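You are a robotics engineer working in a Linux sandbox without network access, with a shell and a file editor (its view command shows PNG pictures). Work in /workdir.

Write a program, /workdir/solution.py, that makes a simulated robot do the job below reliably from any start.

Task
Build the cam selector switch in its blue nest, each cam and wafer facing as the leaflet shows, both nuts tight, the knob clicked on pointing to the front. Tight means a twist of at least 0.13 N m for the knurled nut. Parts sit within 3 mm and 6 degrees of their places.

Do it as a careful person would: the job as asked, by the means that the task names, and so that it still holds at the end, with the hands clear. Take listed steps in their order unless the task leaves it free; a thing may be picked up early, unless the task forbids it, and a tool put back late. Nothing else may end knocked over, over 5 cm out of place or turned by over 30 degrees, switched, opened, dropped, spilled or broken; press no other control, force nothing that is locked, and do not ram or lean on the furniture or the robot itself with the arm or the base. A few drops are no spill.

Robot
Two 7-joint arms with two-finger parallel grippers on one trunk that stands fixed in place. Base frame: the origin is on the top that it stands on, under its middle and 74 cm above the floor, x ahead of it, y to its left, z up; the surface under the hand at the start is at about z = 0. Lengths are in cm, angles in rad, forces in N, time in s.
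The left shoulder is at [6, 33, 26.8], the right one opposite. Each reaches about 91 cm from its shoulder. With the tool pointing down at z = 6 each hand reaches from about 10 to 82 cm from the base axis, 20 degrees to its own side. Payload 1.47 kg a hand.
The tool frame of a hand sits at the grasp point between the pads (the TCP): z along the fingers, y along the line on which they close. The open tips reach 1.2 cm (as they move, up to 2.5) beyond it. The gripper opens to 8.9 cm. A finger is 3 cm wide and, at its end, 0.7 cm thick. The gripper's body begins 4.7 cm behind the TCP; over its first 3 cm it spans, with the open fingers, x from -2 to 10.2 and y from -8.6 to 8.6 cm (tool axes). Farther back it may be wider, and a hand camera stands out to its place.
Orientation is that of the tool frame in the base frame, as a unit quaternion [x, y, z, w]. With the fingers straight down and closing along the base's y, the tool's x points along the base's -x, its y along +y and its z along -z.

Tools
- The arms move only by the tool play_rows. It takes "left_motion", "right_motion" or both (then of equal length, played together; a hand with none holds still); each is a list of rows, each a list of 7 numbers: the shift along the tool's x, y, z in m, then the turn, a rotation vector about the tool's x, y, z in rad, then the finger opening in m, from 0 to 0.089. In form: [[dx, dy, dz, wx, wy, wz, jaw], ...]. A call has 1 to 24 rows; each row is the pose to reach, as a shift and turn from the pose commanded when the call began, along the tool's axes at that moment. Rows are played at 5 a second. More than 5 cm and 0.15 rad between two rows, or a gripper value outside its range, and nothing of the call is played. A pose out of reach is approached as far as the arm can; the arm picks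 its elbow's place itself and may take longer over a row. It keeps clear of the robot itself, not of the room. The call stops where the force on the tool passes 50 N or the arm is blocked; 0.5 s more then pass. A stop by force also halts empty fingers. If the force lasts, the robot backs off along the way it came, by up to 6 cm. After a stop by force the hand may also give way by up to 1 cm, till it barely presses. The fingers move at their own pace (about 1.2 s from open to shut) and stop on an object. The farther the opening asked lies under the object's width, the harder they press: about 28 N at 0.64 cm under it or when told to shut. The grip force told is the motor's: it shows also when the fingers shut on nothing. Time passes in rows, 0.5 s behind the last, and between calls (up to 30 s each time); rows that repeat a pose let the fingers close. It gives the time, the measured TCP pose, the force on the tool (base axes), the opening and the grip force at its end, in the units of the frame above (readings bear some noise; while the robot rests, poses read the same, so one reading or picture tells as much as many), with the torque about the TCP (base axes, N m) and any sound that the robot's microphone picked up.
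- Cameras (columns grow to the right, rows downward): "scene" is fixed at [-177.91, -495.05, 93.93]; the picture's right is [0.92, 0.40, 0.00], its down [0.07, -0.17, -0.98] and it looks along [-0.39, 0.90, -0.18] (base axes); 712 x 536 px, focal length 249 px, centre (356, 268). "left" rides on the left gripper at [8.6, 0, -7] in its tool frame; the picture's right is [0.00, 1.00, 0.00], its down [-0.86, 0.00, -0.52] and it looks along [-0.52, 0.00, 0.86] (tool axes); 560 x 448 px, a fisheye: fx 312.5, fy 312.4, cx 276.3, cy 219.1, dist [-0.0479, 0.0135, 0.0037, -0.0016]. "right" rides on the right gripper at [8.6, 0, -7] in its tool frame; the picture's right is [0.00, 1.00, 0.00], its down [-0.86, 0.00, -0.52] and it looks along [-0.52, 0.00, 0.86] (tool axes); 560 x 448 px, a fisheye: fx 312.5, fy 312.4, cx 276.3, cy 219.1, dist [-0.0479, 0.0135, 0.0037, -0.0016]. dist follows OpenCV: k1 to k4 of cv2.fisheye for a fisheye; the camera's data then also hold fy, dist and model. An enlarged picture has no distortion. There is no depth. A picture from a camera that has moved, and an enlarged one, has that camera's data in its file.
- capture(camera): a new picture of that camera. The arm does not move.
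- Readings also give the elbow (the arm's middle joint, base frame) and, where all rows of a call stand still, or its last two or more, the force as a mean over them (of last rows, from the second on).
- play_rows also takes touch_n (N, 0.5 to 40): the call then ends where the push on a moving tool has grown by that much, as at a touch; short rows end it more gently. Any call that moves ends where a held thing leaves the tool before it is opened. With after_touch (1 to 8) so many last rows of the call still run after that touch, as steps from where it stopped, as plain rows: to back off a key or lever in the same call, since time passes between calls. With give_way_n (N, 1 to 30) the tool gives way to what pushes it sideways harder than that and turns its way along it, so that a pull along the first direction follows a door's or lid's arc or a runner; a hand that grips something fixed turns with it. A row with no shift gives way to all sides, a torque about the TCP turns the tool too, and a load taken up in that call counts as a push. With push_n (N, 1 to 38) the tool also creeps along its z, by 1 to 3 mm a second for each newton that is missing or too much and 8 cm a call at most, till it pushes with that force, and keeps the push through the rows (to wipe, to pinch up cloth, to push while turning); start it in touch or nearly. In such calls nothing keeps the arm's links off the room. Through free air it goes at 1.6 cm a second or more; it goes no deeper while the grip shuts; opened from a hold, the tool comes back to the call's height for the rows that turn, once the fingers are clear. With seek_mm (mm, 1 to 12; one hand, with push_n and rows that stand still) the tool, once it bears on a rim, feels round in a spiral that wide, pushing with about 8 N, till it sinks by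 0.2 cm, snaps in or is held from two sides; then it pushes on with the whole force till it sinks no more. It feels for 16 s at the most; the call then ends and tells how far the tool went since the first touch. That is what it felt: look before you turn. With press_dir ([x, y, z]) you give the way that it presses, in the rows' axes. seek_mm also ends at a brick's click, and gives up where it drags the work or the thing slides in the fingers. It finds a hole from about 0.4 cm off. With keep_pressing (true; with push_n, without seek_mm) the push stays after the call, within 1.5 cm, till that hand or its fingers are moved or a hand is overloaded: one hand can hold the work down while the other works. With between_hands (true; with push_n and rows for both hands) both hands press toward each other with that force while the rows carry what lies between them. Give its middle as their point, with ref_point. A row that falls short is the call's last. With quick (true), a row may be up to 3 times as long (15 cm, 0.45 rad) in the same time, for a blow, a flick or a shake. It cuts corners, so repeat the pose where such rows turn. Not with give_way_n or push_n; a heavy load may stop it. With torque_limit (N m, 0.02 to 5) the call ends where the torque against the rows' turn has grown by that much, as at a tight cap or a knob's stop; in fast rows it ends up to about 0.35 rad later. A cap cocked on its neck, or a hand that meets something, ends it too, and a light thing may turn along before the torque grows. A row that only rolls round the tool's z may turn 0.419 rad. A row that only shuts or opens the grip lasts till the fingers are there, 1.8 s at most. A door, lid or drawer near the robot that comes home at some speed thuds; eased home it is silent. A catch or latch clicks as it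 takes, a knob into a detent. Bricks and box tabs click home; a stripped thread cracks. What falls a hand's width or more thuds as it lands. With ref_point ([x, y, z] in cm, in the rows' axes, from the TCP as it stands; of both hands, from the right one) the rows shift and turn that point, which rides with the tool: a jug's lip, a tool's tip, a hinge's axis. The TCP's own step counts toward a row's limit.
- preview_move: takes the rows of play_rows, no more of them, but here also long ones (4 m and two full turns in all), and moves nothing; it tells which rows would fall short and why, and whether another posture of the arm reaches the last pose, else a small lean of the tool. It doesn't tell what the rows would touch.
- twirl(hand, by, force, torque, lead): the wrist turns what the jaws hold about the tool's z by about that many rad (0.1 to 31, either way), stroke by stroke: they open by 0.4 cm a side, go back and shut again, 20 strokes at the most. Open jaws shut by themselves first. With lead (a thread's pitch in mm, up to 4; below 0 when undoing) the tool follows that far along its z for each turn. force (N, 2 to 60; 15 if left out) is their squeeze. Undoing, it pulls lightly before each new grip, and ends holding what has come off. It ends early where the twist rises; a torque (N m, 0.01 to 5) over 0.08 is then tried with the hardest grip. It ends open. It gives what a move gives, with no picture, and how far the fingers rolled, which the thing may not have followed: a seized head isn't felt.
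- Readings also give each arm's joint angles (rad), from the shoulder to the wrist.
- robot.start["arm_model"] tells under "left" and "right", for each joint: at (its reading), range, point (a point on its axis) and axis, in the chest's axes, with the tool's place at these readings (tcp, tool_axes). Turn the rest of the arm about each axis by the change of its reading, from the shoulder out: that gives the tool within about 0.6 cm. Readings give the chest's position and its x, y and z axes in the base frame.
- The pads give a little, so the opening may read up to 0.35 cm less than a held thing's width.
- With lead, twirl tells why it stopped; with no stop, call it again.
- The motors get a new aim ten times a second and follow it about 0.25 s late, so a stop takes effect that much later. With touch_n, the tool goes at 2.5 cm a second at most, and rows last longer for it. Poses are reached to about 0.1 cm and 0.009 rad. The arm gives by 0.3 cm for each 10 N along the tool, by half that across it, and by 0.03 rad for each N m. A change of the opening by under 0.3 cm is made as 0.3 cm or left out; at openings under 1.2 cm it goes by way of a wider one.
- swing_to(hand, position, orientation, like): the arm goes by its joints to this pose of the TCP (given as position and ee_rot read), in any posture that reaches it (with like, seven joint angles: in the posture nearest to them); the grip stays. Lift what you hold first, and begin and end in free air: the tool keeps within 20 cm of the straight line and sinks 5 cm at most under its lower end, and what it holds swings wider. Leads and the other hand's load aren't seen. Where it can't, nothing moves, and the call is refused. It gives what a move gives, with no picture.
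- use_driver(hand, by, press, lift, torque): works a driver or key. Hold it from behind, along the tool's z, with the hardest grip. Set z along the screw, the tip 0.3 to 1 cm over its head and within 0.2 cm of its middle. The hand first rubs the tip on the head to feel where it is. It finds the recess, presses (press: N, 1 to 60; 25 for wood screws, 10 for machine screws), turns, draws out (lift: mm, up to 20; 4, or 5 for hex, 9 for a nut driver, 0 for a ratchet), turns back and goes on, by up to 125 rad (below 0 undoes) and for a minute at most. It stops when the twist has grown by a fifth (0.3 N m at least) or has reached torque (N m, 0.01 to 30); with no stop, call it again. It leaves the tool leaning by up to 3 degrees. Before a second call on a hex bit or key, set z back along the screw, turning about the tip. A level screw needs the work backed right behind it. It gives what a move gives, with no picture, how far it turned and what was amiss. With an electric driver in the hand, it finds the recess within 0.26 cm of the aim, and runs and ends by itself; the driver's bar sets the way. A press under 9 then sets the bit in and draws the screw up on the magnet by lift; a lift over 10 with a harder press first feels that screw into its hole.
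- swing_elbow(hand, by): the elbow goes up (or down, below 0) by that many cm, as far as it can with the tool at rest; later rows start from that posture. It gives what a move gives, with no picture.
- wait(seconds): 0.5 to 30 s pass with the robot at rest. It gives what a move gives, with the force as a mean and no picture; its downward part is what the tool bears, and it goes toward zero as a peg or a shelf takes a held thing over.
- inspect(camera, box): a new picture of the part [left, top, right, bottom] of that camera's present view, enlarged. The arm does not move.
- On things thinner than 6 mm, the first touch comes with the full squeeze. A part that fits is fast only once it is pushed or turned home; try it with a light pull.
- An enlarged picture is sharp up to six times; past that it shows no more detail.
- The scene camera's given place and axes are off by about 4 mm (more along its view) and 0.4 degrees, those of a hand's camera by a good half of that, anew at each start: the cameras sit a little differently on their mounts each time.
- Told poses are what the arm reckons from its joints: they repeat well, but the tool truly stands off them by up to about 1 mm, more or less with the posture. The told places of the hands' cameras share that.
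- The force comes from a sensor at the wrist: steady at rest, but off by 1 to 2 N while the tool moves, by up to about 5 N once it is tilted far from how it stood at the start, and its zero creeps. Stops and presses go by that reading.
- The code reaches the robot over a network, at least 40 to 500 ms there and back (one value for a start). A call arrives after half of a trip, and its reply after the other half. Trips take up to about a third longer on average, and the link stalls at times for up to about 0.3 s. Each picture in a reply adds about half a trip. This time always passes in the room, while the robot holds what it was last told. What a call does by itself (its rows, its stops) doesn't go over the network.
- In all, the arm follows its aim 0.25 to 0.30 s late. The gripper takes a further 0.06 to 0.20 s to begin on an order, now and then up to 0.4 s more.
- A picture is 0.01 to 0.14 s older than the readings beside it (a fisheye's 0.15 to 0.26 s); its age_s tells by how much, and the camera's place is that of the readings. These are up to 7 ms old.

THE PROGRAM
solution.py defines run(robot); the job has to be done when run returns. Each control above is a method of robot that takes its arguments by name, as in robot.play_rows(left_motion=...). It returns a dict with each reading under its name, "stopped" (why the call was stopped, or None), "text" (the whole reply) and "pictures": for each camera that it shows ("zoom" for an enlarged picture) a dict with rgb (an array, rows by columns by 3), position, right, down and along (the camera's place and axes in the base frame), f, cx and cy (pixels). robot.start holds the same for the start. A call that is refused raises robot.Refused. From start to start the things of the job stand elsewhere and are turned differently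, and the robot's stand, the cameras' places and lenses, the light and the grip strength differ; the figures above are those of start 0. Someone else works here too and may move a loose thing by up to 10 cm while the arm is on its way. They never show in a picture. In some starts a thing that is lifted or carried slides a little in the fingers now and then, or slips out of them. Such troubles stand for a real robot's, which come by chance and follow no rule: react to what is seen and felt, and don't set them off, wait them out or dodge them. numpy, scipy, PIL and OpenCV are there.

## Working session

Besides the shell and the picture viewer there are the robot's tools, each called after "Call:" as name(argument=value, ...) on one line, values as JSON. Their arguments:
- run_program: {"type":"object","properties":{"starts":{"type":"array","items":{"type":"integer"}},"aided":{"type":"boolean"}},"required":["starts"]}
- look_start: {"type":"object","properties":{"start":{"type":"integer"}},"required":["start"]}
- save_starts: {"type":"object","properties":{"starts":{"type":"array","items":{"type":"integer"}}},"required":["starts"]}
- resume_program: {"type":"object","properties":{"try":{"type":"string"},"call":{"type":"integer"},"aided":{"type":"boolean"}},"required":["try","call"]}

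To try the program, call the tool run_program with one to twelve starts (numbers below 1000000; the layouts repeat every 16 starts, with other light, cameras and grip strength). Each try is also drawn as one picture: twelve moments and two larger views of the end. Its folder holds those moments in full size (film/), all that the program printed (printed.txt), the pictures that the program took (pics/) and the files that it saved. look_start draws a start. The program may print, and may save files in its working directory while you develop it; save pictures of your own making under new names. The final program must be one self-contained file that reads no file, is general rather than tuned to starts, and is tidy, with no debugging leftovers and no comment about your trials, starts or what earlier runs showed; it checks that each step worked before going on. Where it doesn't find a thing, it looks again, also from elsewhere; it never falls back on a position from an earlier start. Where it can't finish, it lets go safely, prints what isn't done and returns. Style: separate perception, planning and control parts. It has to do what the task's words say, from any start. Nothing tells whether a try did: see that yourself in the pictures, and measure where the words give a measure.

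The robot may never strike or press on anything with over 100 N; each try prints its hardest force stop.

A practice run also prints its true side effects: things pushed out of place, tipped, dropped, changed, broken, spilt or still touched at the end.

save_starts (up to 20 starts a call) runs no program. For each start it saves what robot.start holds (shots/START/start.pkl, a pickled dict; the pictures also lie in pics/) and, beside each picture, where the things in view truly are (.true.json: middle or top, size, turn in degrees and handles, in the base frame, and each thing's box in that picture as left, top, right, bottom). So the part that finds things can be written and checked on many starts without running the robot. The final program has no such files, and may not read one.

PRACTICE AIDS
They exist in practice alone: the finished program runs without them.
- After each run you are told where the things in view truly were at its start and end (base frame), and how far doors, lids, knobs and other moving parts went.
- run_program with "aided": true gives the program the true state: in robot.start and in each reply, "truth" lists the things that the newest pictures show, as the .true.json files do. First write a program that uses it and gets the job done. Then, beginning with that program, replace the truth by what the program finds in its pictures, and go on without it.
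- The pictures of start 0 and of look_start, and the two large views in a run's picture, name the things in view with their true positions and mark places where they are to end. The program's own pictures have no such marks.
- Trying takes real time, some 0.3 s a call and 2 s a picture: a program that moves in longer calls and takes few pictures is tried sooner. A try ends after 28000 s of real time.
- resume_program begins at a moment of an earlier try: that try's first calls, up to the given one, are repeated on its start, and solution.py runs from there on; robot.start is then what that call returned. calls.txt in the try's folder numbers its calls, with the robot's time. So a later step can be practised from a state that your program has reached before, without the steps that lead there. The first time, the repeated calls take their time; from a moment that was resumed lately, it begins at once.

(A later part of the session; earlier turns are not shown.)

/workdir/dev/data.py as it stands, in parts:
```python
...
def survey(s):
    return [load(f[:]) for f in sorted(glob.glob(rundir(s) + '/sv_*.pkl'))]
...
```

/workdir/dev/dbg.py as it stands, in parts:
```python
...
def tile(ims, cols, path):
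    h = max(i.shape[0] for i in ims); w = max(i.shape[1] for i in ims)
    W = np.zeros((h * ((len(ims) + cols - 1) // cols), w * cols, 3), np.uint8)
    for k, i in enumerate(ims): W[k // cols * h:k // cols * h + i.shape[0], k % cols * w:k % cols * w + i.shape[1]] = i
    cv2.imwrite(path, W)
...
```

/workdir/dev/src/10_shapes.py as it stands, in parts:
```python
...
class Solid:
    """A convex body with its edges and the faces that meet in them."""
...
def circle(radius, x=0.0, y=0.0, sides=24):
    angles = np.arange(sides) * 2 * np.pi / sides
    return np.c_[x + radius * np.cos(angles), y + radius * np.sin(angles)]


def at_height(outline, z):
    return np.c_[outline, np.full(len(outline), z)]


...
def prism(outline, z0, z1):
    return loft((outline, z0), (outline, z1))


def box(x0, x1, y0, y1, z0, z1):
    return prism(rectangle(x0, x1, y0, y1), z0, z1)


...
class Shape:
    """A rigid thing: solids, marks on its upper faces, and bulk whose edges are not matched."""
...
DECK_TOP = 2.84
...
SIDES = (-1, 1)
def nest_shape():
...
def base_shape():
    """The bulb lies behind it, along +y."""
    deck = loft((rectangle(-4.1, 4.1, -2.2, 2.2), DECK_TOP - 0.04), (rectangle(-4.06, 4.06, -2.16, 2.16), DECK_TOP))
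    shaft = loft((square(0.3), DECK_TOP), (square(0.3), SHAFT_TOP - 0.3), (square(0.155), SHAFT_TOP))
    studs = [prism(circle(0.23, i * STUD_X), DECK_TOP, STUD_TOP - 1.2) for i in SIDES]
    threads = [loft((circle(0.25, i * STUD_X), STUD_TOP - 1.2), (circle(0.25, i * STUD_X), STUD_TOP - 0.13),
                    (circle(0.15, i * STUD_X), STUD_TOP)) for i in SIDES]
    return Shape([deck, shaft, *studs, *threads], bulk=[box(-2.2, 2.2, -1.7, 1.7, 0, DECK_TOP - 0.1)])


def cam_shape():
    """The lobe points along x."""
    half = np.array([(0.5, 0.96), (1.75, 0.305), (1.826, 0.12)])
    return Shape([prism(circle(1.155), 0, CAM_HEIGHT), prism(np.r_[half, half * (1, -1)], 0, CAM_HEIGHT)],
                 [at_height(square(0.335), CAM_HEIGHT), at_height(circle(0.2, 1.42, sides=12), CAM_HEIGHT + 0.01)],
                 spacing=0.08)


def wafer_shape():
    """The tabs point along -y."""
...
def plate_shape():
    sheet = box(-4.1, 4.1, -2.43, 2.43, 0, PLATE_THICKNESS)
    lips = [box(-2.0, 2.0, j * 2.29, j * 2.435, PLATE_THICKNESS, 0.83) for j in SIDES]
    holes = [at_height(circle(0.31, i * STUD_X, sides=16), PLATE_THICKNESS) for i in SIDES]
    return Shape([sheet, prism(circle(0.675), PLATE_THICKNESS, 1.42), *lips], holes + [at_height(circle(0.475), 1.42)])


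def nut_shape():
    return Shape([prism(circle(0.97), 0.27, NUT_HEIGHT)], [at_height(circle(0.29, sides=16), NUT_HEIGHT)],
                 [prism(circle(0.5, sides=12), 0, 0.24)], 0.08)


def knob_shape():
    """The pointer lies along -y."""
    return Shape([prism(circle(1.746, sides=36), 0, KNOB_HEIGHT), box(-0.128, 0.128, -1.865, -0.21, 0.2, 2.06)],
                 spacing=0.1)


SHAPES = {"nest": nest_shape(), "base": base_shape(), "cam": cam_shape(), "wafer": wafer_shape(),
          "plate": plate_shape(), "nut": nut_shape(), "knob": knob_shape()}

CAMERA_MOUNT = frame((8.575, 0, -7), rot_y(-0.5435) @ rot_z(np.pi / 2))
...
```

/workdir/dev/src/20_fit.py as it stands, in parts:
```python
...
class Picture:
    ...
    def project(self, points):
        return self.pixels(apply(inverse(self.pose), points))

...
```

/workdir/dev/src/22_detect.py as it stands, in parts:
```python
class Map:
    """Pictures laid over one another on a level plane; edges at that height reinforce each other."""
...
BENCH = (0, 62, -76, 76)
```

```bash
cd /workdir; cat dev/src/20_fit.py
```

```text
# ======================================================================================
# Perception
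# ======================================================================================


class Picture:
    """A hand camera's picture with its lens, its pose and the tool that carried it."""

    def __init__(self, data, tool, opening, correction):
        self.data, self.opening = data, opening
        self.rgb = data["rgb"].astype(np.float32)
        axes = Rotation.from_matrix(np.c_[data["right"], data["down"], data["along"]]).as_matrix()
        self.tool = frame(tool[:3, 3], axes @ CAMERA_MOUNT[:3, :3].T)
        self.told = self.tool @ CAMERA_MOUNT
        self.pose = self.told @ correction
        self.gripper = (gripper_shape(opening), self.tool)

    def pixels(self, local):
        """Where points given in the camera's frame show."""
        return lens_pixels(self.data, local)

    def project(self, points):
        return self.pixels(apply(inverse(self.pose), points))

    def holds(self, pixels, border=2):
        rows, columns = self.rgb.shape[:2]
        return ((pixels >= border) & (pixels <= np.array([columns, rows]) - 1 - border)).all(-1)

    def sample(self, pixels):
        pixels = np.asarray(pixels, np.float32)
        grid = pixels.reshape(-1, pixels.shape[-2], 2)
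        colours = cv2.remap(self.rgb, grid, None, cv2.INTER_LINEAR, borderMode=cv2.BORDER_REPLICATE)
        return colours.reshape(pixels.shape[:-1] + (3,))

    def shows(self, points, others=()):
        """Which points lie in the picture, hidden neither by the gripper nor by the other things."""
        local = apply(inverse(self.pose), points)
        shown = self.holds(self.pixels(local)) & (local[:, 2] > 1)
        for (shape, pose), margin in [(self.gripper, 0.08)] + [(other, 0.03) for other in others]:
            back = inverse(pose)
            shown[shown] = ~shape.hides(apply(back, points[shown]), apply(back, self.pose[:3, 3]), margin)
        return shown


def lens_pixels(lens, local):
    across, depth = local[..., :2], local[..., 2:]
    if lens.get("model") == "fisheye":
        radius = np.maximum(np.linalg.norm(across, axis=-1, keepdims=True), 1e-9)
        angle = np.arctan2(radius, depth)
        flat = across / radius * angle * np.polyval([*lens["dist"][::-1], 1.0], angle ** 2)
    else:
        flat = across / np.maximum(depth, 1e-3)
    return flat * (lens["f"], lens.get("fy", lens["f"])) + (lens["cx"], lens["cy"]) - PIXEL_CENTRE


PIXEL_CENTRE = 0.5


def edge_samples(picture, shape, pose, others):
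    """The shape's edge samples that show in the picture, with their pixels and unit normals there."""
    shown = shape.seen_from(apply(inverse(pose), picture.pose[:3, 3]))
    shown = shown[picture.shows(apply(pose, shape.points[shown]), others)]
    points = shape.points[shown]
    pixels = picture.project(apply(pose, points))
    along = unit(picture.project(apply(pose, points + 0.02 * shape.tangents[shown])) - pixels)
    return points, pixels, along @ np.array([[0.0, 1.0], [-1.0, 0.0]])


def find_edges(picture, pixels, normals, reach):
    """For each sample, the offsets along its normal to the four clearest edges, and their weights."""
    steps = np.arange(-int(reach) - 6, int(reach) + 7)
    line = pixels[:, None] + steps[:, None] * normals[:, None]
    along = normals[:, None, ::-1] * (1, -1)
    profile = np.mean([picture.sample(line + k * along) for k in (-2, -1, 0, 1, 2)], axis=0)
    slope = np.linalg.norm(ndimage.gaussian_filter1d(profile, 1.2, axis=1, order=1), axis=2)
    slope /= (ndimage.uniform_filter1d(profile.mean(2), 9, axis=1) + 40) / 140
    peaks = slope * ((slope == ndimage.maximum_filter1d(slope, 3, axis=1)) & (np.abs(steps) <= reach))
    best = np.clip(np.argsort(-peaks, axis=1)[:, :4], 1, len(steps) - 2)
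    before, peak, after = (np.take_along_axis(slope, best + k, 1) for k in (-1, 0, 1))
    fraction = 0.5 * (after - before) / np.maximum(2 * peak - before - after, 1e-6)
    weights = np.clip((np.take_along_axis(peaks, best, 1) - 1.8) / 10, 0, 1) ** 0.7
    return steps[best] + np.clip(fraction, -0.5, 0.5), weights


class EdgeProblem:
    """How the shapes' edges move in the pictures with the parameters, and the edges that lie near them."""

    def __init__(self, views, place, values, spread, reach):
        self.free = np.flatnonzero(spread > 0)
        self.values, self.prior = values[self.free], np.diag(spread[self.free] ** -2.0)
        parts = [(np.zeros((0, len(self.free))), np.zeros((0, 4)), np.zeros((0, 4)), np.zeros(0))]
        for i, (picture, shape, others) in enumerate(views):
            picture.pose, pose = place(values, i)
            points, pixels, normals = edge_samples(picture, shape, pose, others)
            if len(points) < 8:
                continue
            nudged = [place(values + 1e-4 * np.eye(len(values))[k], i) for k in self.free]
            moved = np.array([picture.pixels(apply(inverse(camera) @ thing, points)) for camera, thing in nudged])
            scale = picture.data["f"] / np.linalg.norm(apply(pose, points.mean(0)) - picture.pose[:3, 3])
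            parts.append((((moved - pixels) * normals).sum(2).T / 1e-4,
                          *find_edges(picture, pixels, normals, max(5.0, reach * scale)), np.full(len(points), scale)))
        self.slopes, self.offsets, self.weights, self.scales = map(np.concatenate, zip(*parts))

    def pulls(self, steps, blur):
        """How strongly each edge draws its sample, after each of these steps of the parameters."""
        width = np.maximum(1.2, blur * self.scales)
        misfit = (self.offsets - (steps @ self.slopes.T)[..., None]) / width[:, None]
        return self.weights / (1 + misfit ** 2 / 4) ** 3, width

    def descend(self, steps, blurs):
        """Improves each step while the edges' pull narrows; returns the best one and its information."""
        for blur in blurs:
            pulls, width = self.pulls(steps, blur)
            pulls /= (pulls.sum(2, keepdims=True) + 0.15) * (2 * width[:, None]) ** 2
            information = (pulls.sum(2)[:, None] * self.slopes.T) @ self.slopes + self.prior
            drive = (pulls * self.offsets).sum(2) @ self.slopes - self.prior @ self.values
            steps = np.linalg.solve(information, drive[..., None])[..., 0]
        ends = self.values + steps
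        merit = np.log(self.pulls(steps, blurs[-1])[0].max(2) + 0.15).sum(1) / 2 - ((ends @ self.prior) * ends).sum(1)
        return steps[merit.argmax()], information[merit.argmax()]

    def scatter(self, distance, count):
        """No step, and random ones that move the edges by about that many cm."""
        moves = self.slopes / self.scales[:, None]
        covariance = np.linalg.inv(moves.T @ moves * len(self.free) / len(moves) / distance ** 2 + self.prior)
        steps = np.random.default_rng(0).normal(size=(count, len(self.free))) @ np.linalg.cholesky(covariance).T
        return np.vstack([np.zeros(len(self.free)), steps, -steps])

    def share(self, step):
        near = np.abs(self.offsets - (self.slopes @ step)[:, None]) < np.maximum(2.0, 0.04 * self.scales)[:, None]
        return np.mean((near & (self.weights > 0)).any(1))


def fit_edges(views, place, spread, reach):
    """Fits parameters so that shapes lie on the edges in pictures.

    views lists (picture, shape, other things); place(parameters, i) gives the poses of view i's
    camera and shape; spread says how far each parameter is expected from 0, and reach how far (cm)
    edges may lie from the first guess. Returns the parameters, their deviations and the share of
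    the edges that was found.
    """
    spread = np.asarray(spread, float)
    values, deviations = np.zeros(len(spread)), np.zeros(len(spread))
    near = min(reach, 0.4)
    for span, blur, starts in ((reach, reach / 4, 12), (near, 0.05, 20), (near, 0.035, 20), (0.08, 0.025, 0)):
        problem = EdgeProblem(views, place, values, spread, span)
        if len(problem.slopes) < 20:
            return values, spread, 0.0
        blurs = np.geomspace(blur, max(0.015, blur / 5), 10)
        step, information = problem.descend(problem.scatter(span / 2.5, starts), blurs)
        values[problem.free] += step
    for i, view in enumerate(views):
        view[0].pose = place(values, i)[0]
    deviations[problem.free] = np.sqrt(np.diag(np.linalg.inv(information)))
    return values, deviations, problem.share(step)


@dataclass
class Fit:
    pose: np.ndarray
    share: float
    deviations: np.ndarray


def fit_pose(pictures, shape, guess, spread, reach, others=(), pivot=(0, 0, 0)):
    """The pose near the guess at which the shape matches the pictures.

    spread holds three shifts along the base's axes and three turns about the shape's pivot.
    """
    centre = frame(apply(guess, pivot))

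    def pose_of(six):
        return centre @ twist(six) @ inverse(centre) @ guess

    values, deviations, share = fit_edges([(picture, shape, others) for picture in pictures],
                                          lambda six, i: (pictures[i].pose, pose_of(six)), spread, reach)
    return Fit(pose_of(values), share, deviations)


def fit_camera(high, low, nest, others=()):
    """From views of the nest with the tool rolled, at two heights: the camera's correction, and the nest."""
    pictures = high + low

    def place(values, i):
        drift = level(*values[12:]) if i < len(high) else level()
        return pictures[i].told @ twist(values[:6]), drift @ nest @ twist(values[6:12])

    spread = [0.35] * 3 + [0.008] * 3 + [1.0, 1.0, 0, 0.008, 0.008, 0.1] + [0.1] * 3
    values, deviations, share = fit_edges([(p, SHAPES["nest"], others) for p in pictures], place, spread, 0.8)
    return twist(values[:6]), Fit(flattened(place(values, len(high))[1]), share, deviations)
```

```bash
cd /workdir; cat dev/src/22_detect.py dev/src/30_kin.py dev/src/40_arm.py
```

```text
class Map:
    """Pictures laid over one another on a level plane; edges at that height reinforce each other."""

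    def __init__(self, pictures, height, area, scale=8.0):
        self.origin, self.scale, self.height = np.array([area[0], area[2]], float), scale, height
        rows, columns = (int(np.ceil((area[k + 1] - area[k]) * scale / 4)) for k in (0, 2))
        coarse = (np.moveaxis(np.mgrid[:rows, :columns], 0, -1) * 4 + 1.5) / scale + self.origin
        points = at_height(coarse.reshape(-1, 2), height)
        size = (columns * 4, rows * 4)
        edges, colours = np.zeros(size[::-1], np.complex64), np.zeros(size[::-1] + (3,), np.float32)
        total = np.full(size[::-1], 1e-6, np.float32)
        for picture in pictures:
            rays = picture.pose[:3, 3] - points
            detail = picture.data["f"] * rays[:, 2] / (rays ** 2).sum(1)
            weight = (np.minimum(detail / 10, 1) ** 3 * picture.shows(points)).reshape(rows, columns)
            weight = cv2.resize(cv2.erode(weight.astype(np.float32), np.ones((3, 3))), size)
            if weight.max() < 0.02:
                continue
            flat = picture.sample(cv2.resize(picture.project(points).reshape(rows, columns, 2), size))
            edges += weight * self._directions(flat)
            colours += weight[..., None] * flat
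            total += weight
        self.edges, self.colours = edges / (total + 0.02), colours / total[..., None]

    @staticmethod
    def _directions(flat):
        """Edge normals as complex numbers of twice their angle, of length 1 at clear edges."""
        smooth = cv2.GaussianBlur(np.log(flat + 25), (0, 0), 1.0)
        dx, dy = (cv2.Sobel(smooth, cv2.CV_32F, *order, scale=1 / 8) for order in ((0, 1), (1, 0)))
        xx, yy, xy = (dx * dx).sum(2), (dy * dy).sum(2), (dx * dy).sum(2)
        return (xx - yy + 2j * xy) / (xx + yy + 0.045 ** 2)

    def colour_at(self, points):
        cells = np.rint((points[:, :2] - self.origin) * self.scale).astype(int)
        cells = np.clip(cells, 0, np.array(self.edges.shape) - 1)
        return self.colours[cells[:, 0], cells[:, 1]]

    def correlate(self, image, points, weights, yaws, harmonic):
        """For each cell, the best match of weighted points with the image over the yaws, and that yaw."""
        pad = int(np.abs(points).max() * 1.42 * self.scale) + 2
        shape = [cv2.getOptimalDFTSize(n + pad) for n in image.shape]
        spectrum = fft.fft2(image.astype(np.complex64), shape)
        best, best_yaw = np.full(image.shape, -np.inf, np.float32), np.zeros(image.shape, np.float32)
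        for yaw in yaws:
            cells = np.rint(points @ rot_z(yaw)[:2, :2].T * self.scale).astype(int)
            kernel = np.zeros(shape, np.complex64)
            np.add.at(kernel, tuple(cells.T), weights * np.exp(1j * harmonic * yaw))
            score = fft.ifft2(spectrum * fft.fft2(kernel).conj()).real[:image.shape[0], :image.shape[1]]
            best_yaw[score > best] = yaw
            best = np.maximum(best, score)
        return best, best_yaw

    def peaks(self, score, yaws, spacing, least):
        """Poses on the map's plane at the local maxima of the score; the best come first."""
        tops = (score == ndimage.maximum_filter(score, int(2 * spacing * self.scale) + 1)) & (score > least)
        found = [(score[tuple(cell)], level(*(self.origin + cell / self.scale), self.height, yaws[tuple(cell)]))
                 for cell in np.argwhere(tops)]
        return sorted(found, key=lambda peak: -peak[0])

    def match(self, kind, least):
        """Where the top outline of this kind of part shows."""
        shape, (top, period) = SHAPES[kind], OUTLINES[kind]
        outline = shape.drawn & (np.abs(shape.points[:, 2] - top) < 0.09) & (np.abs(shape.tangents[:, 2]) < 0.01)
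        tangents = shape.tangents[outline, 0] + 1j * shape.tangents[outline, 1]
        yaws = np.arange(0, period, min(0.3 / shape.radius, 0.17)) if period else [0.0]
        score, yaw = self.correlate(self.edges, shape.points[outline, :2], -tangents ** 2 / len(tangents), yaws, 2)
        return [(value, raised(pose, -top)) for value, pose in self.peaks(score, yaw, 0.6 * shape.radius, least)]


# For each kind: the height of its top outline, and the turn after which that outline repeats.
OUTLINES = {"nest": (NEST_TOP, np.pi), "base": (DECK_TOP, np.pi), "cam": (LAYER, 2 * np.pi),
            "wafer": (LAYER, np.pi), "plate": (PLATE_THICKNESS, np.pi), "nut": (1.1, 0), "knob": (2.0, 0)}
BENCH = (0, 62, -76, 76)


# ======================================================================================
# Planning
# ======================================================================================


class Kinematics:
    """One arm: a ball shoulder, an offset elbow and an offset wrist."""

    UPPER, FORE, HAND = np.array([5.25, 0, 29.3]), np.array([-7.75, 0, 34.25]), np.array([-7.6, 0, 24.68])
    FLANGE = np.diag([-1.0, -1.0, 1.0])

    def __init__(self, start, hand):
        model = start["arm_model"][hand]
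        self.shoulder = np.add(start["chest position"], model["point"][0])
        self.limits = np.array(model["range"])
        sense = np.sign(model["axis"][0][2])
        self.senses = np.array([sense, 1, sense, 1, sense, 1, sense])

    def forward(self, joints):
        """Elbows, wrists and tool poses for rows of joint angles."""
        angles = np.atleast_2d(joints) * self.senses
        turns = [rot_z(angles[:, 0])]
        for i in range(1, 7):
            turns.append(turns[-1] @ (rot_y if i % 2 else rot_z)(angles[:, i]))
        elbows = self.shoulder + turns[2] @ self.UPPER
        wrists = elbows + turns[3] @ self.FORE
        tools = np.tile(np.eye(4), (len(angles), 1, 1))
        tools[:, :3, :3], tools[:, :3, 3] = turns[6] @ self.FLANGE, wrists + turns[5] @ self.HAND
        return elbows, wrists, tools

    def postures(self, tool):
        """All postures that reach the tool pose, for a grid of angles of the last joint."""
        roll = np.linspace(-3.0, 3.0, 121)
        hand = tool[:3, :3] @ self.FLANGE @ rot_z(-roll)
        span = tool[:3, 3] - hand @ self.HAND - self.shoulder
        upper, fore = np.linalg.norm(self.UPPER), np.linalg.norm(self.FORE)
        cosine = ((span ** 2).sum(1) - upper ** 2 - fore ** 2) / (2 * upper * fore)
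        elbow = (np.arccos(np.clip(cosine, -1, 1)) + np.arctan2(self.UPPER[0], self.UPPER[2])
                 - np.arctan2(self.FORE[0], self.FORE[2]))
        in_fore, in_hand = rot_y(-elbow) @ self.UPPER + self.FORE, np.einsum("nji,nj->ni", hand, span)
        sine = -in_hand[:, 1] / in_fore[:, 0]
        solvable, found = (np.abs(cosine) < 1) & (np.abs(sine) < 1), []
        for turn in (np.arcsin(np.clip(sine, -1, 1)), wrap(np.pi - np.arcsin(np.clip(sine, -1, 1)))):
            bend = wrap(np.arctan2(in_fore[:, 0] * np.cos(turn), in_fore[:, 2])
                        - np.arctan2(in_hand[:, 0], in_hand[:, 2]))
            ball = hand @ rot_y(-bend) @ rot_z(-turn) @ rot_y(-elbow)
            for s in SIDES:
                found.append(np.c_[np.arctan2(s * ball[:, 1, 2], s * ball[:, 0, 2]),
                                   s * np.arccos(np.clip(ball[:, 2, 2], -1, 1)),
                                   np.arctan2(s * ball[:, 2, 1], -s * ball[:, 2, 0]),
                                   elbow, turn, bend, roll][solvable])
        found = np.vstack(found) * self.senses
        return found[self.margins(found).min(1) > 0.04]

    def margins(self, joints):
        return np.minimum(joints - self.limits[:, 0], self.limits[:, 1] - joints)

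    def strain(self, joints):
        """How awkward postures are: joints near their ends, a low or stretched elbow, a wound-up shoulder."""
        wanted = np.array([0.5, 0.3, 0.5, 0.25, 0.3, 0.3, 0.45])
        cramped = (np.maximum(1 - self.margins(joints) / wanted, 0) ** 2).sum(1)
        elbows, wrists, _ = self.forward(joints)
        sideways = unit(np.cross(wrists - self.shoulder, (0, 0, 1)))
        swung = ((elbows - self.shoulder) * sideways).sum(1) / 15
        low = np.maximum(38 - elbows[:, 2], 0) / 5
        stretched = np.maximum(0.8 - joints[:, 3], 0) / 0.15
        flipped = np.abs(joints[:, 4]) > np.pi / 2
        wound = (joints[:, 0] ** 2 + joints[:, 2] ** 2) / 8
        return 8 * cramped + swung ** 2 + low ** 2 + stretched ** 2 + 1.5 * flipped + wound

    def site_postures(self, tools, near):
        """Postures for the first tool pose from which the others follow smoothly; the best come first."""
        first = last = self.postures(tools[0])
        if not len(first):
            return []
        cost = self.strain(first)
        for tool in tools[1:]:
            following = self.postures(tool)
            if not len(following):
                return []
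            last = following[np.linalg.norm(last[:, None] - following, axis=2).argmin(1)]
            jump = np.abs(last - first).max(1)
            cost = np.maximum(cost, self.strain(last)) + 100 * (jump > 1.1)
        cost = cost + 0.15 * np.abs(first - near).sum(1)
        chosen = []
        for i in np.argsort(cost):
            if cost[i] < 14 and all(np.abs(first[i] - other).max() > 0.7 for _, other in chosen):
                chosen.append((cost[i], first[i]))
        return chosen[:4]


# ======================================================================================
# Control
# ======================================================================================


class Trouble(Exception):
    """A step did not work."""


class Arm:
    """Moves one arm and takes its camera's pictures."""

    def __init__(self, robot, hand):
        self.robot, self.hand = robot, hand
        self.kinematics = Kinematics(robot.start, hand)
        self.lens = robot.start["pictures"][hand]
        self.correction = np.eye(4)
        self._read(robot.start)
        self.aim, self.jaw = self.tool, min(self.opening, 8.9)

    def _read(self, reply):
        def own(name):
            return reply[f"{self.hand}_{name}"]

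        self.reply = reply
        self.tool = frame(own("position"), Rotation.from_quat(own("ee_rot")).as_matrix())
        self.joints, self.force = np.array(own("joint angles")), np.array(own("force"))
        self.opening, self.squeeze = own("finger_gap"), own("grasp_force")

    def _rows(self, goal, step, turn):
        six = untwist(inverse(self.aim) @ goal)
        count = max(1, int(np.ceil(max(np.linalg.norm(six[:3]) / step, np.linalg.norm(six[3:]) / turn))))
        return [six * (k + 1) / count for k in range(count)]

    def _motion(self, rows):
        return {f"{self.hand}_motion": [[*map(float, np.r_[row[:3] / 100, row[3:]]), self.jaw / 100] for row in rows]}

    def _settle_aim(self, goal):
        """Keeps the commanded pose as the reference, unless the tool ended somewhere else."""
        miss = untwist(inverse(goal) @ self.tool)
        arrived = not self.reply["stopped"] and np.linalg.norm(miss[:3]) < 0.6 and np.linalg.norm(miss[3:]) < 0.03
        self.aim = goal if arrived else self.tool
        return arrived

    def move(self, goal, step=3.0, rest=0, **options):
        """Goes in a straight line, so many cm a row; tells whether the goal was reached."""
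        while True:
            rows = self._rows(goal, step, 0.12)
            last = len(rows) + rest <= 24
            rows = rows + rows[-1:] * rest if last else rows[:min(24, len(rows) - 1)]
            end = self.aim @ twist(rows[-1])
            self._read(self.robot.play_rows(**self._motion(rows), **options))
            arrived = self._settle_aim(end)
            if last or not arrived:
                return arrived

    def can_move(self, goals):
        """Whether straight moves through the goals stay in reach and clear of the robot itself."""
        rows = [untwist(inverse(self.aim) @ goal) for goal in goals]
        return "every row is in reach" in self.robot.preview_move(**self._motion(rows))["text"]

    def swing(self, goal, joints):
        try:
            self._read(self.robot.swing_to(
                hand=self.hand, position=goal[:3, 3].tolist(), like=list(map(float, joints)),
                orientation=Rotation.from_matrix(goal[:3, :3]).as_quat().tolist()))
        except self.robot.Refused as refusal:
            print('DBG refused', refusal)
            return False
        return self._settle_aim(goal)

    def set_jaw(self, opening):
        self.jaw = float(np.clip(opening, 0, 8.9))
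        self.move(self.aim, rest=2)

    def picture_from(self, data):
        return Picture(data, self.tool, self.opening, self.correction)

    def look(self):
        return self.picture_from(self.robot.capture(camera=self.hand)["pictures"][self.hand])

    def zoom(self, points, border=0.0):
        """An enlarged picture of the square round these points."""
        local = apply(inverse(self.tool @ CAMERA_MOUNT), points)
        pixels = lens_pixels(self.lens, local)
        size = np.array(self.lens["rgb"].shape[1::-1])
        half = np.ptp(pixels, axis=0).max() / 2 + border * self.lens["f"] / np.linalg.norm(local.mean(0))
        half = np.clip(half, 45, size.min() / 2 - 1)
        middle = np.clip((pixels.min(0) + pixels.max(0)) / 2, half, size - 1 - half)
        corners = [int(round(v)) for v in (*(middle - half), *(middle + half))]
        return self.picture_from(self.robot.inspect(camera=self.hand, box=corners)["pictures"]["zoom"])
```

```bash
cd /workdir; cat dev/dbg.py dev/env.py dev/data.py dev/build.sh dev/exp3.py
```

```text
import pickle as _pk
np.set_printoptions(precision=3, suppress=True, linewidth=160)
def keep(pic, name, **extra):
    _pk.dump(dict(data=pic.data, tool=pic.tool, opening=pic.opening, correction=inverse(pic.told) @ pic.pose, **extra), open(name + '.pkl', 'wb'))
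def load(name):
    d = _pk.load(open(name, 'rb')); p = Picture(d['data'], d['tool'], d['opening'], d['correction']); p.extra = d; return p
def overlay(pic, items, others=(), scale=1):
    im = cv2.resize(pic.data['rgb'][:, :, ::-1].copy(), None, fx=scale, fy=scale, interpolation=cv2.INTER_CUBIC)
    for k, (shape, pose) in enumerate(items):
        pts, px, n = edge_samples(pic, shape, pose, others)
        for u in px:
            cv2.circle(im, tuple(((u + 0.5) * scale * 16 - 8).round().astype(int)), 14, [(255, 0, 255), (0, 255, 255), (255, 255, 0)][k % 3], -1, cv2.LINE_AA, 4)
    return im
def tile(ims, cols, path):
    h = max(i.shape[0] for i in ims); w = max(i.shape[1] for i in ims)
    W = np.zeros((h * ((len(ims) + cols - 1) // cols), w * cols, 3), np.uint8)
    for k, i in enumerate(ims): W[k // cols * h:k // cols * h + i.shape[0], k % cols * w:k % cols * w + i.shape[1]] = i
    cv2.imwrite(path, W)
def show(pose):
    return '[%.3f %.3f %.3f | yaw %.2f tilt %.2f %.2f]' % (*pose[:3, 3], np.degrees(yaw_of(pose)), np.degrees(pose[0, 2]), np.degrees(pose[1, 2]))
import glob, json
for _f in sorted(glob.glob('/workdir/dev/src/*.py')) + ['/workdir/dev/dbg.py']:
    exec(compile(open(_f).read(), _f, 'exec'))
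exec(open('/workdir/dev/env.py').read())
import os
def rundir(s):
    return sorted(glob.glob('/workdir/runs/0[01][019]_start%d' % s))[-1]
def survey(s):
    return [load(f[:]) for f in sorted(glob.glob(rundir(s) + '/sv_*.pkl'))]
def truth(s):
    out = []
    for t in _pk.load(open(rundir(s) + '/truth.pkl', 'rb')):
        n = t['name']; kind = [k for k, w in dict(base='thermo', cam=' cam', wafer='wafer', plate='plate', nut='nut', knob='knob', leaflet='leaflet').items() if w in n][0]
        off = dict(base=(0, -0.45), cam=(-0.35, 0), wafer=(0, 0.5)).get(kind, (0, 0))
        out.append((kind, n.split()[0], level(*t['centre'][:2], 0, np.radians(t['yaw'])) @ level(*off), t))
    return out
RUNS = sorted(glob.glob('/workdir/runs/009_*') + glob.glob('/workdir/runs/01[012]_*'))
def rundir(s):
    return [r for r in RUNS if r.endswith('start%d' % s)][-1]
STARTS = sorted(int(r.split('start')[-1]) for r in RUNS)
#!/bin/bash
# usage: build.sh [extra dev files]
cd /workdir; cat dev/src/*.py "$@" > solution.py; python3 -m py_compile solution.py && wc -l solution.py
LOG = open('log.txt', 'w')
def log(*a): print(*a, file=LOG, flush=True)
def goto(arm, tools):
    for c, q in arm.kinematics.site_postures(tools, arm.joints):
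        if arm.swing(tools[0], q):
            return True
    log('cannot go', arm.hand, tools[0][:3,3]); return False
def over(x, y, z, yaw):
    "tool pose with the camera over x,y"
    return level(x, y, z, yaw) @ level(8.6) @ DOWN
def run(robot):
    arms = {h: Arm(robot, h) for h in ('left', 'right')}
    truth = {}
    def note(r):
        for t in r.get('truth', {}).get('things', []) if isinstance(r.get('truth'), dict) else r.get('truth', []): truth[(t['name'], tuple(t['centre']))] = t
    pics = []
    for h, a in arms.items(): pics.append(a.picture_from(a.lens)); keep(pics[-1], 'sv_%s_start' % h)
    note(robot.start)
    def park(a):
        s = 1 if a.hand == 'left' else -1
        if a.tool[2, 3] < 22: a.move(raised(a.aim, 22 - a.tool[2, 3]))
        goto(a, [level(18, 60 * s, 30, np.pi + s * 1.1) @ DOWN])
    for a in arms.values():
        if a.tool[2, 3] < 29: a.move(raised(a.aim, 30 - a.tool[2, 3]))
        park(a)
    for h, a in arms.items():
        s = 1 if h == 'left' else -1
        for k, (x, y, yaw) in enumerate([(38, 47, np.pi), (24, 47, np.pi-0.5), (24, 10, np.pi), (38, 16, 0.1)]):
            if goto(a, [level(x, y * s, 31, yaw * s) @ DOWN]):
                a.move(a.aim)
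                r = robot.capture(camera=h); note(r)
                pics.append(a.picture_from(r['pictures'][h])); keep(pics[-1], 'sv_%s_%d' % (h, k))
        park(a)
    _pk.dump(list(truth.values()), open('truth.pkl', 'wb'))
    nest = Map(pics, NEST_TOP, BENCH).match('nest', 0.3)[0][1]
    if abs(wrap(yaw_of(nest) + np.pi / 2)) > np.pi / 2: nest = nest @ level(yaw=np.pi)
    log('nest', show(nest))
    things = []
    for t in truth.values():
        n = t['name']; kind = [k for k, w in dict(base='thermo', cam=' cam', wafer='wafer', plate='plate', nut='nut', knob='knob', leaflet='leaflet').items() if w in n][0]
        off = dict(base=(0, -0.45), cam=(-0.35, 0), wafer=(0, 0.5)).get(kind, (0, 0))
        if kind != 'leaflet': things.append((kind, level(*t['centre'][:2], 0, np.radians(t['yaw'])) @ level(*off)))
    B = [p for k, p in things if k == 'base'][0]
    for h, a in arms.items():
        out = np.arctan2(*(nest[:2, 3] - a.kinematics.shoulder[:2])[::-1]) + np.pi
        tool = level(*nest[:2, 3], 18, out) @ DOWN
        if not goto(a, [tool, raised(tool, -9)]): continue
        k = 0; cal = []
        for z, rolls in ((0, (0, -1.6, 1.6)), (-9, (1.6, -1.6))):
            a.move(raised(a.aim, z)); q = a.joints.copy(); now = rolls[0]; here = a.aim
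            for roll in rolls:
                if roll != now:
                    a.swing(here @ level(yaw=roll - rolls[0]), q + np.r_[np.zeros(6), (roll - rolls[0]) * a.kinematics.senses[6]])
                a.move(a.aim)
                cal.append(a.zoom(apply(nest, SHAPES['nest'].corners), 0.8)); keep(cal[-1], 'cal_%s_%d' % (h, k), guess=nest); k += 1
        a.correction, fit = fit_camera(cal, nest); log(h, untwist(a.correction), show(fit.pose), fit.share)
        a.move(raised(a.aim, 12))
        done = set()
        for kind, P in sorted(things, key=lambda t: abs(t[1][0, 3] - 30)):
            if kind in done or (P[1, 3] > 0) != (h == 'left') or P[0, 3] > 37: continue
            if kind != 'base' and (apart(P, B) < 16 or np.linalg.norm(P[:2, 3] - a.kinematics.shoulder[:2]) < 20): continue
            done.add(kind)
            out = np.arctan2(*(P[:2, 3] - a.kinematics.shoulder[:2])[::-1]) + np.pi
            z = 13.5 if kind == 'base' else 5.5
            for k, tool in enumerate([over(*P[:2, 3], z + 2, out + 1.4), level(*P[:2, 3], z, out) @ DOWN, level(*P[:2, 3], z + 3, out - 1.5) @ DOWN, level(*P[:2, 3], z, out + 1.5) @ DOWN]):
                if goto(a, [raised(tool, 22 - tool[2, 3]), tool]):
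                    a.move(tool, rest=2)
                    keep(a.zoom(apply(P, SHAPES[kind].corners), 0.8), 'part_%s_%d' % (kind, k), guess=P)
                    a.move(raised(tool, 22 - tool[2, 3]), step=4.5)
        park(a)
```

```bash
cd /workdir; cat > /tmp/m.py <<'E'
exec(open('/workdir/dev/data.py').read())
import time
ims=[]
for s in (0,6,9,3):
    pics=survey(s)
    t=time.time(); m=Map(pics,1.0,BENCH); print(time.time()-t, len(pics))
    ims.append(m.colours[::-1,::-1,::-1].clip(0,255).astype(np.uint8))
tile(ims,1,'/tmp/maps.png')
E
python3 /tmp/m.py
```

```text
0.6816177368164062 10
0.6383895874023438 10
0.6321141719818115 10
0.6263103485107422 10
```

View /tmp/maps.png

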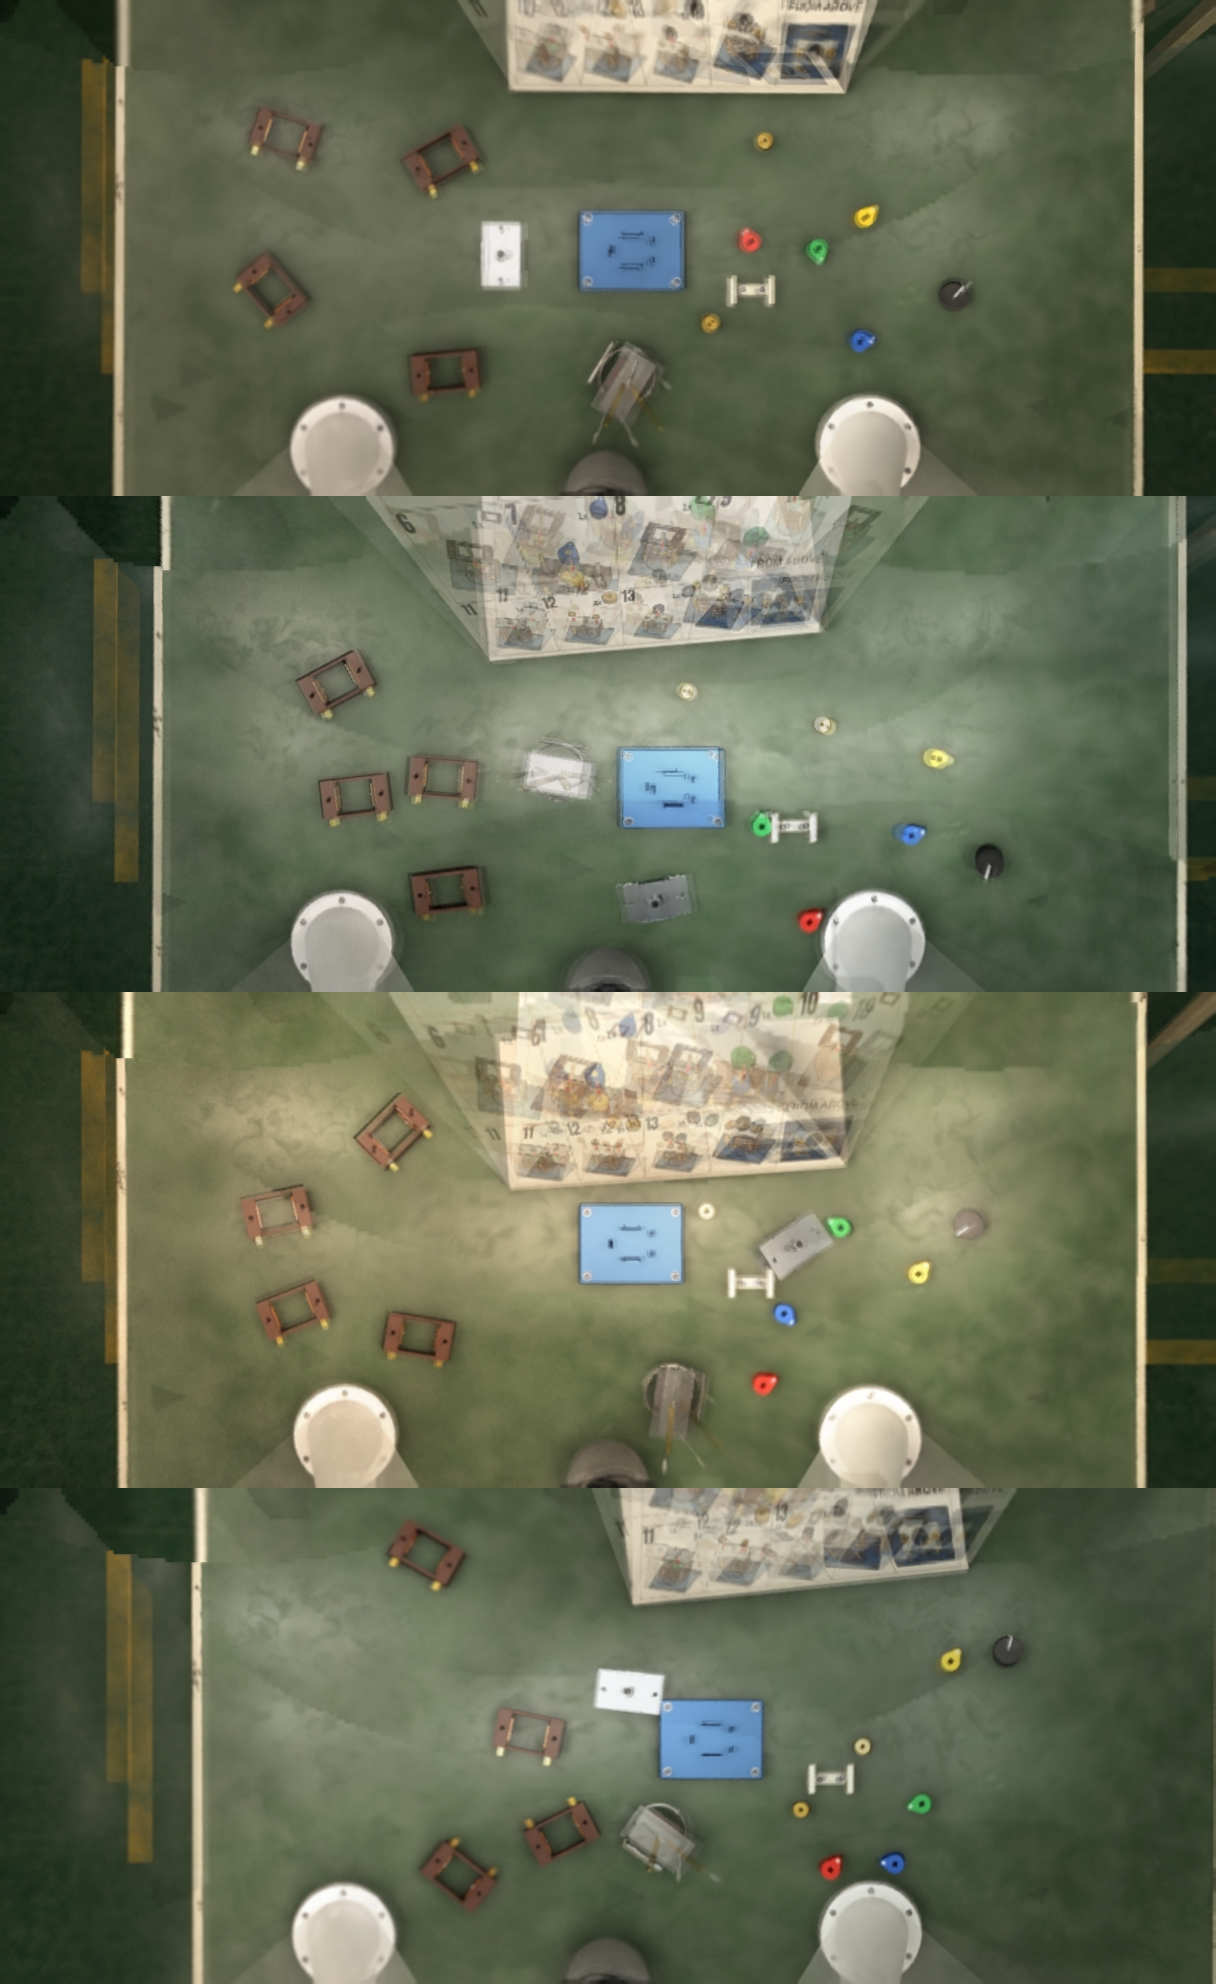

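```bash
cd /workdir; python3 - <<'E'
import re
p='dev/src/10_shapes.py'
s=open(p).read()
s=s.replace('''    return Shape([deck, shaft, *studs, *threads], bulk=[box(-2.2, 2.2, -1.7, 1.7, 0, DECK_TOP - 0.1)])
''','''    bulb = Solid([(i * 2.92, y, z) for i in SIDES for y, z in circle(0.2, 3.7, 0.46, 12)])
    return Shape([deck, shaft, *studs, *threads, bulb], bulk=[box(-2.2, 2.2, -1.7, 1.7, 0, DECK_TOP - 0.1)])
''')
s=s.replace('''SHAPES = {"nest": nest_shape(), "base": base_shape(), "cam": cam_shape(), "wafer": wafer_shape(),
          "plate": plate_shape(), "nut": nut_shape(), "knob": knob_shape()}
''','''def stand_shape():
    """The small H-shaped stand that is bolted down beside the nest."""
    return Shape([box(i * 2.0, i * 2.81, -1.79, 1.79, 0, 0.97) for i in SIDES] + [box(-2, 2, -0.75, 0.75, 0, 0.2)],
                 bulk=[box(-1.4, 1.4, -0.4, 0.4, 0.2, 0.65)])


def leaflet_shape():
    """An easel; its frame lies in the middle of its front edge."""
    return Shape([], bulk=[Solid([(i * 21.0, y, z) for i in SIDES for y, z in ((0, 0), (15.3, 26.5), (19.3, 0))])])


SHAPES = {"nest": nest_shape(), "base": base_shape(), "cam": cam_shape(), "wafer": wafer_shape(),
          "plate": plate_shape(), "nut": nut_shape(), "knob": knob_shape(), "stand": stand_shape(),
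          "leaflet": leaflet_shape(),
          "pillar": Shape([], bulk=[prism(circle(6.3), 0, 1.2), prism(circle(4.6, sides=12), 0, 30)])}
''')
open(p,'w').write(s)
E
cat > /tmp/m.py <<'E'
exec(open('/workdir/dev/data.py').read())
import time
s=6
pics=survey(s)
ims=[]
for p in pics:
    im=p.data['rgb'][:,:,::-1].copy()
    for y in (-33,33):
        for r,z in ((6.3,0),(6.3,1.2),(4.6,1.2),(4.6,10),(4.6,20)):
            for u in p.project(at_height(circle(r,6,y,48),z)):
                cv2.circle(im,tuple(u.round().astype(int)),1,(255,0,255),-1)
    ims.append(im)
tile([ims[i] for i in (2,3,4,7,8,9)],3,'/tmp/a.png')
E
python3 /tmp/m.py
```

```text
(no output)
```

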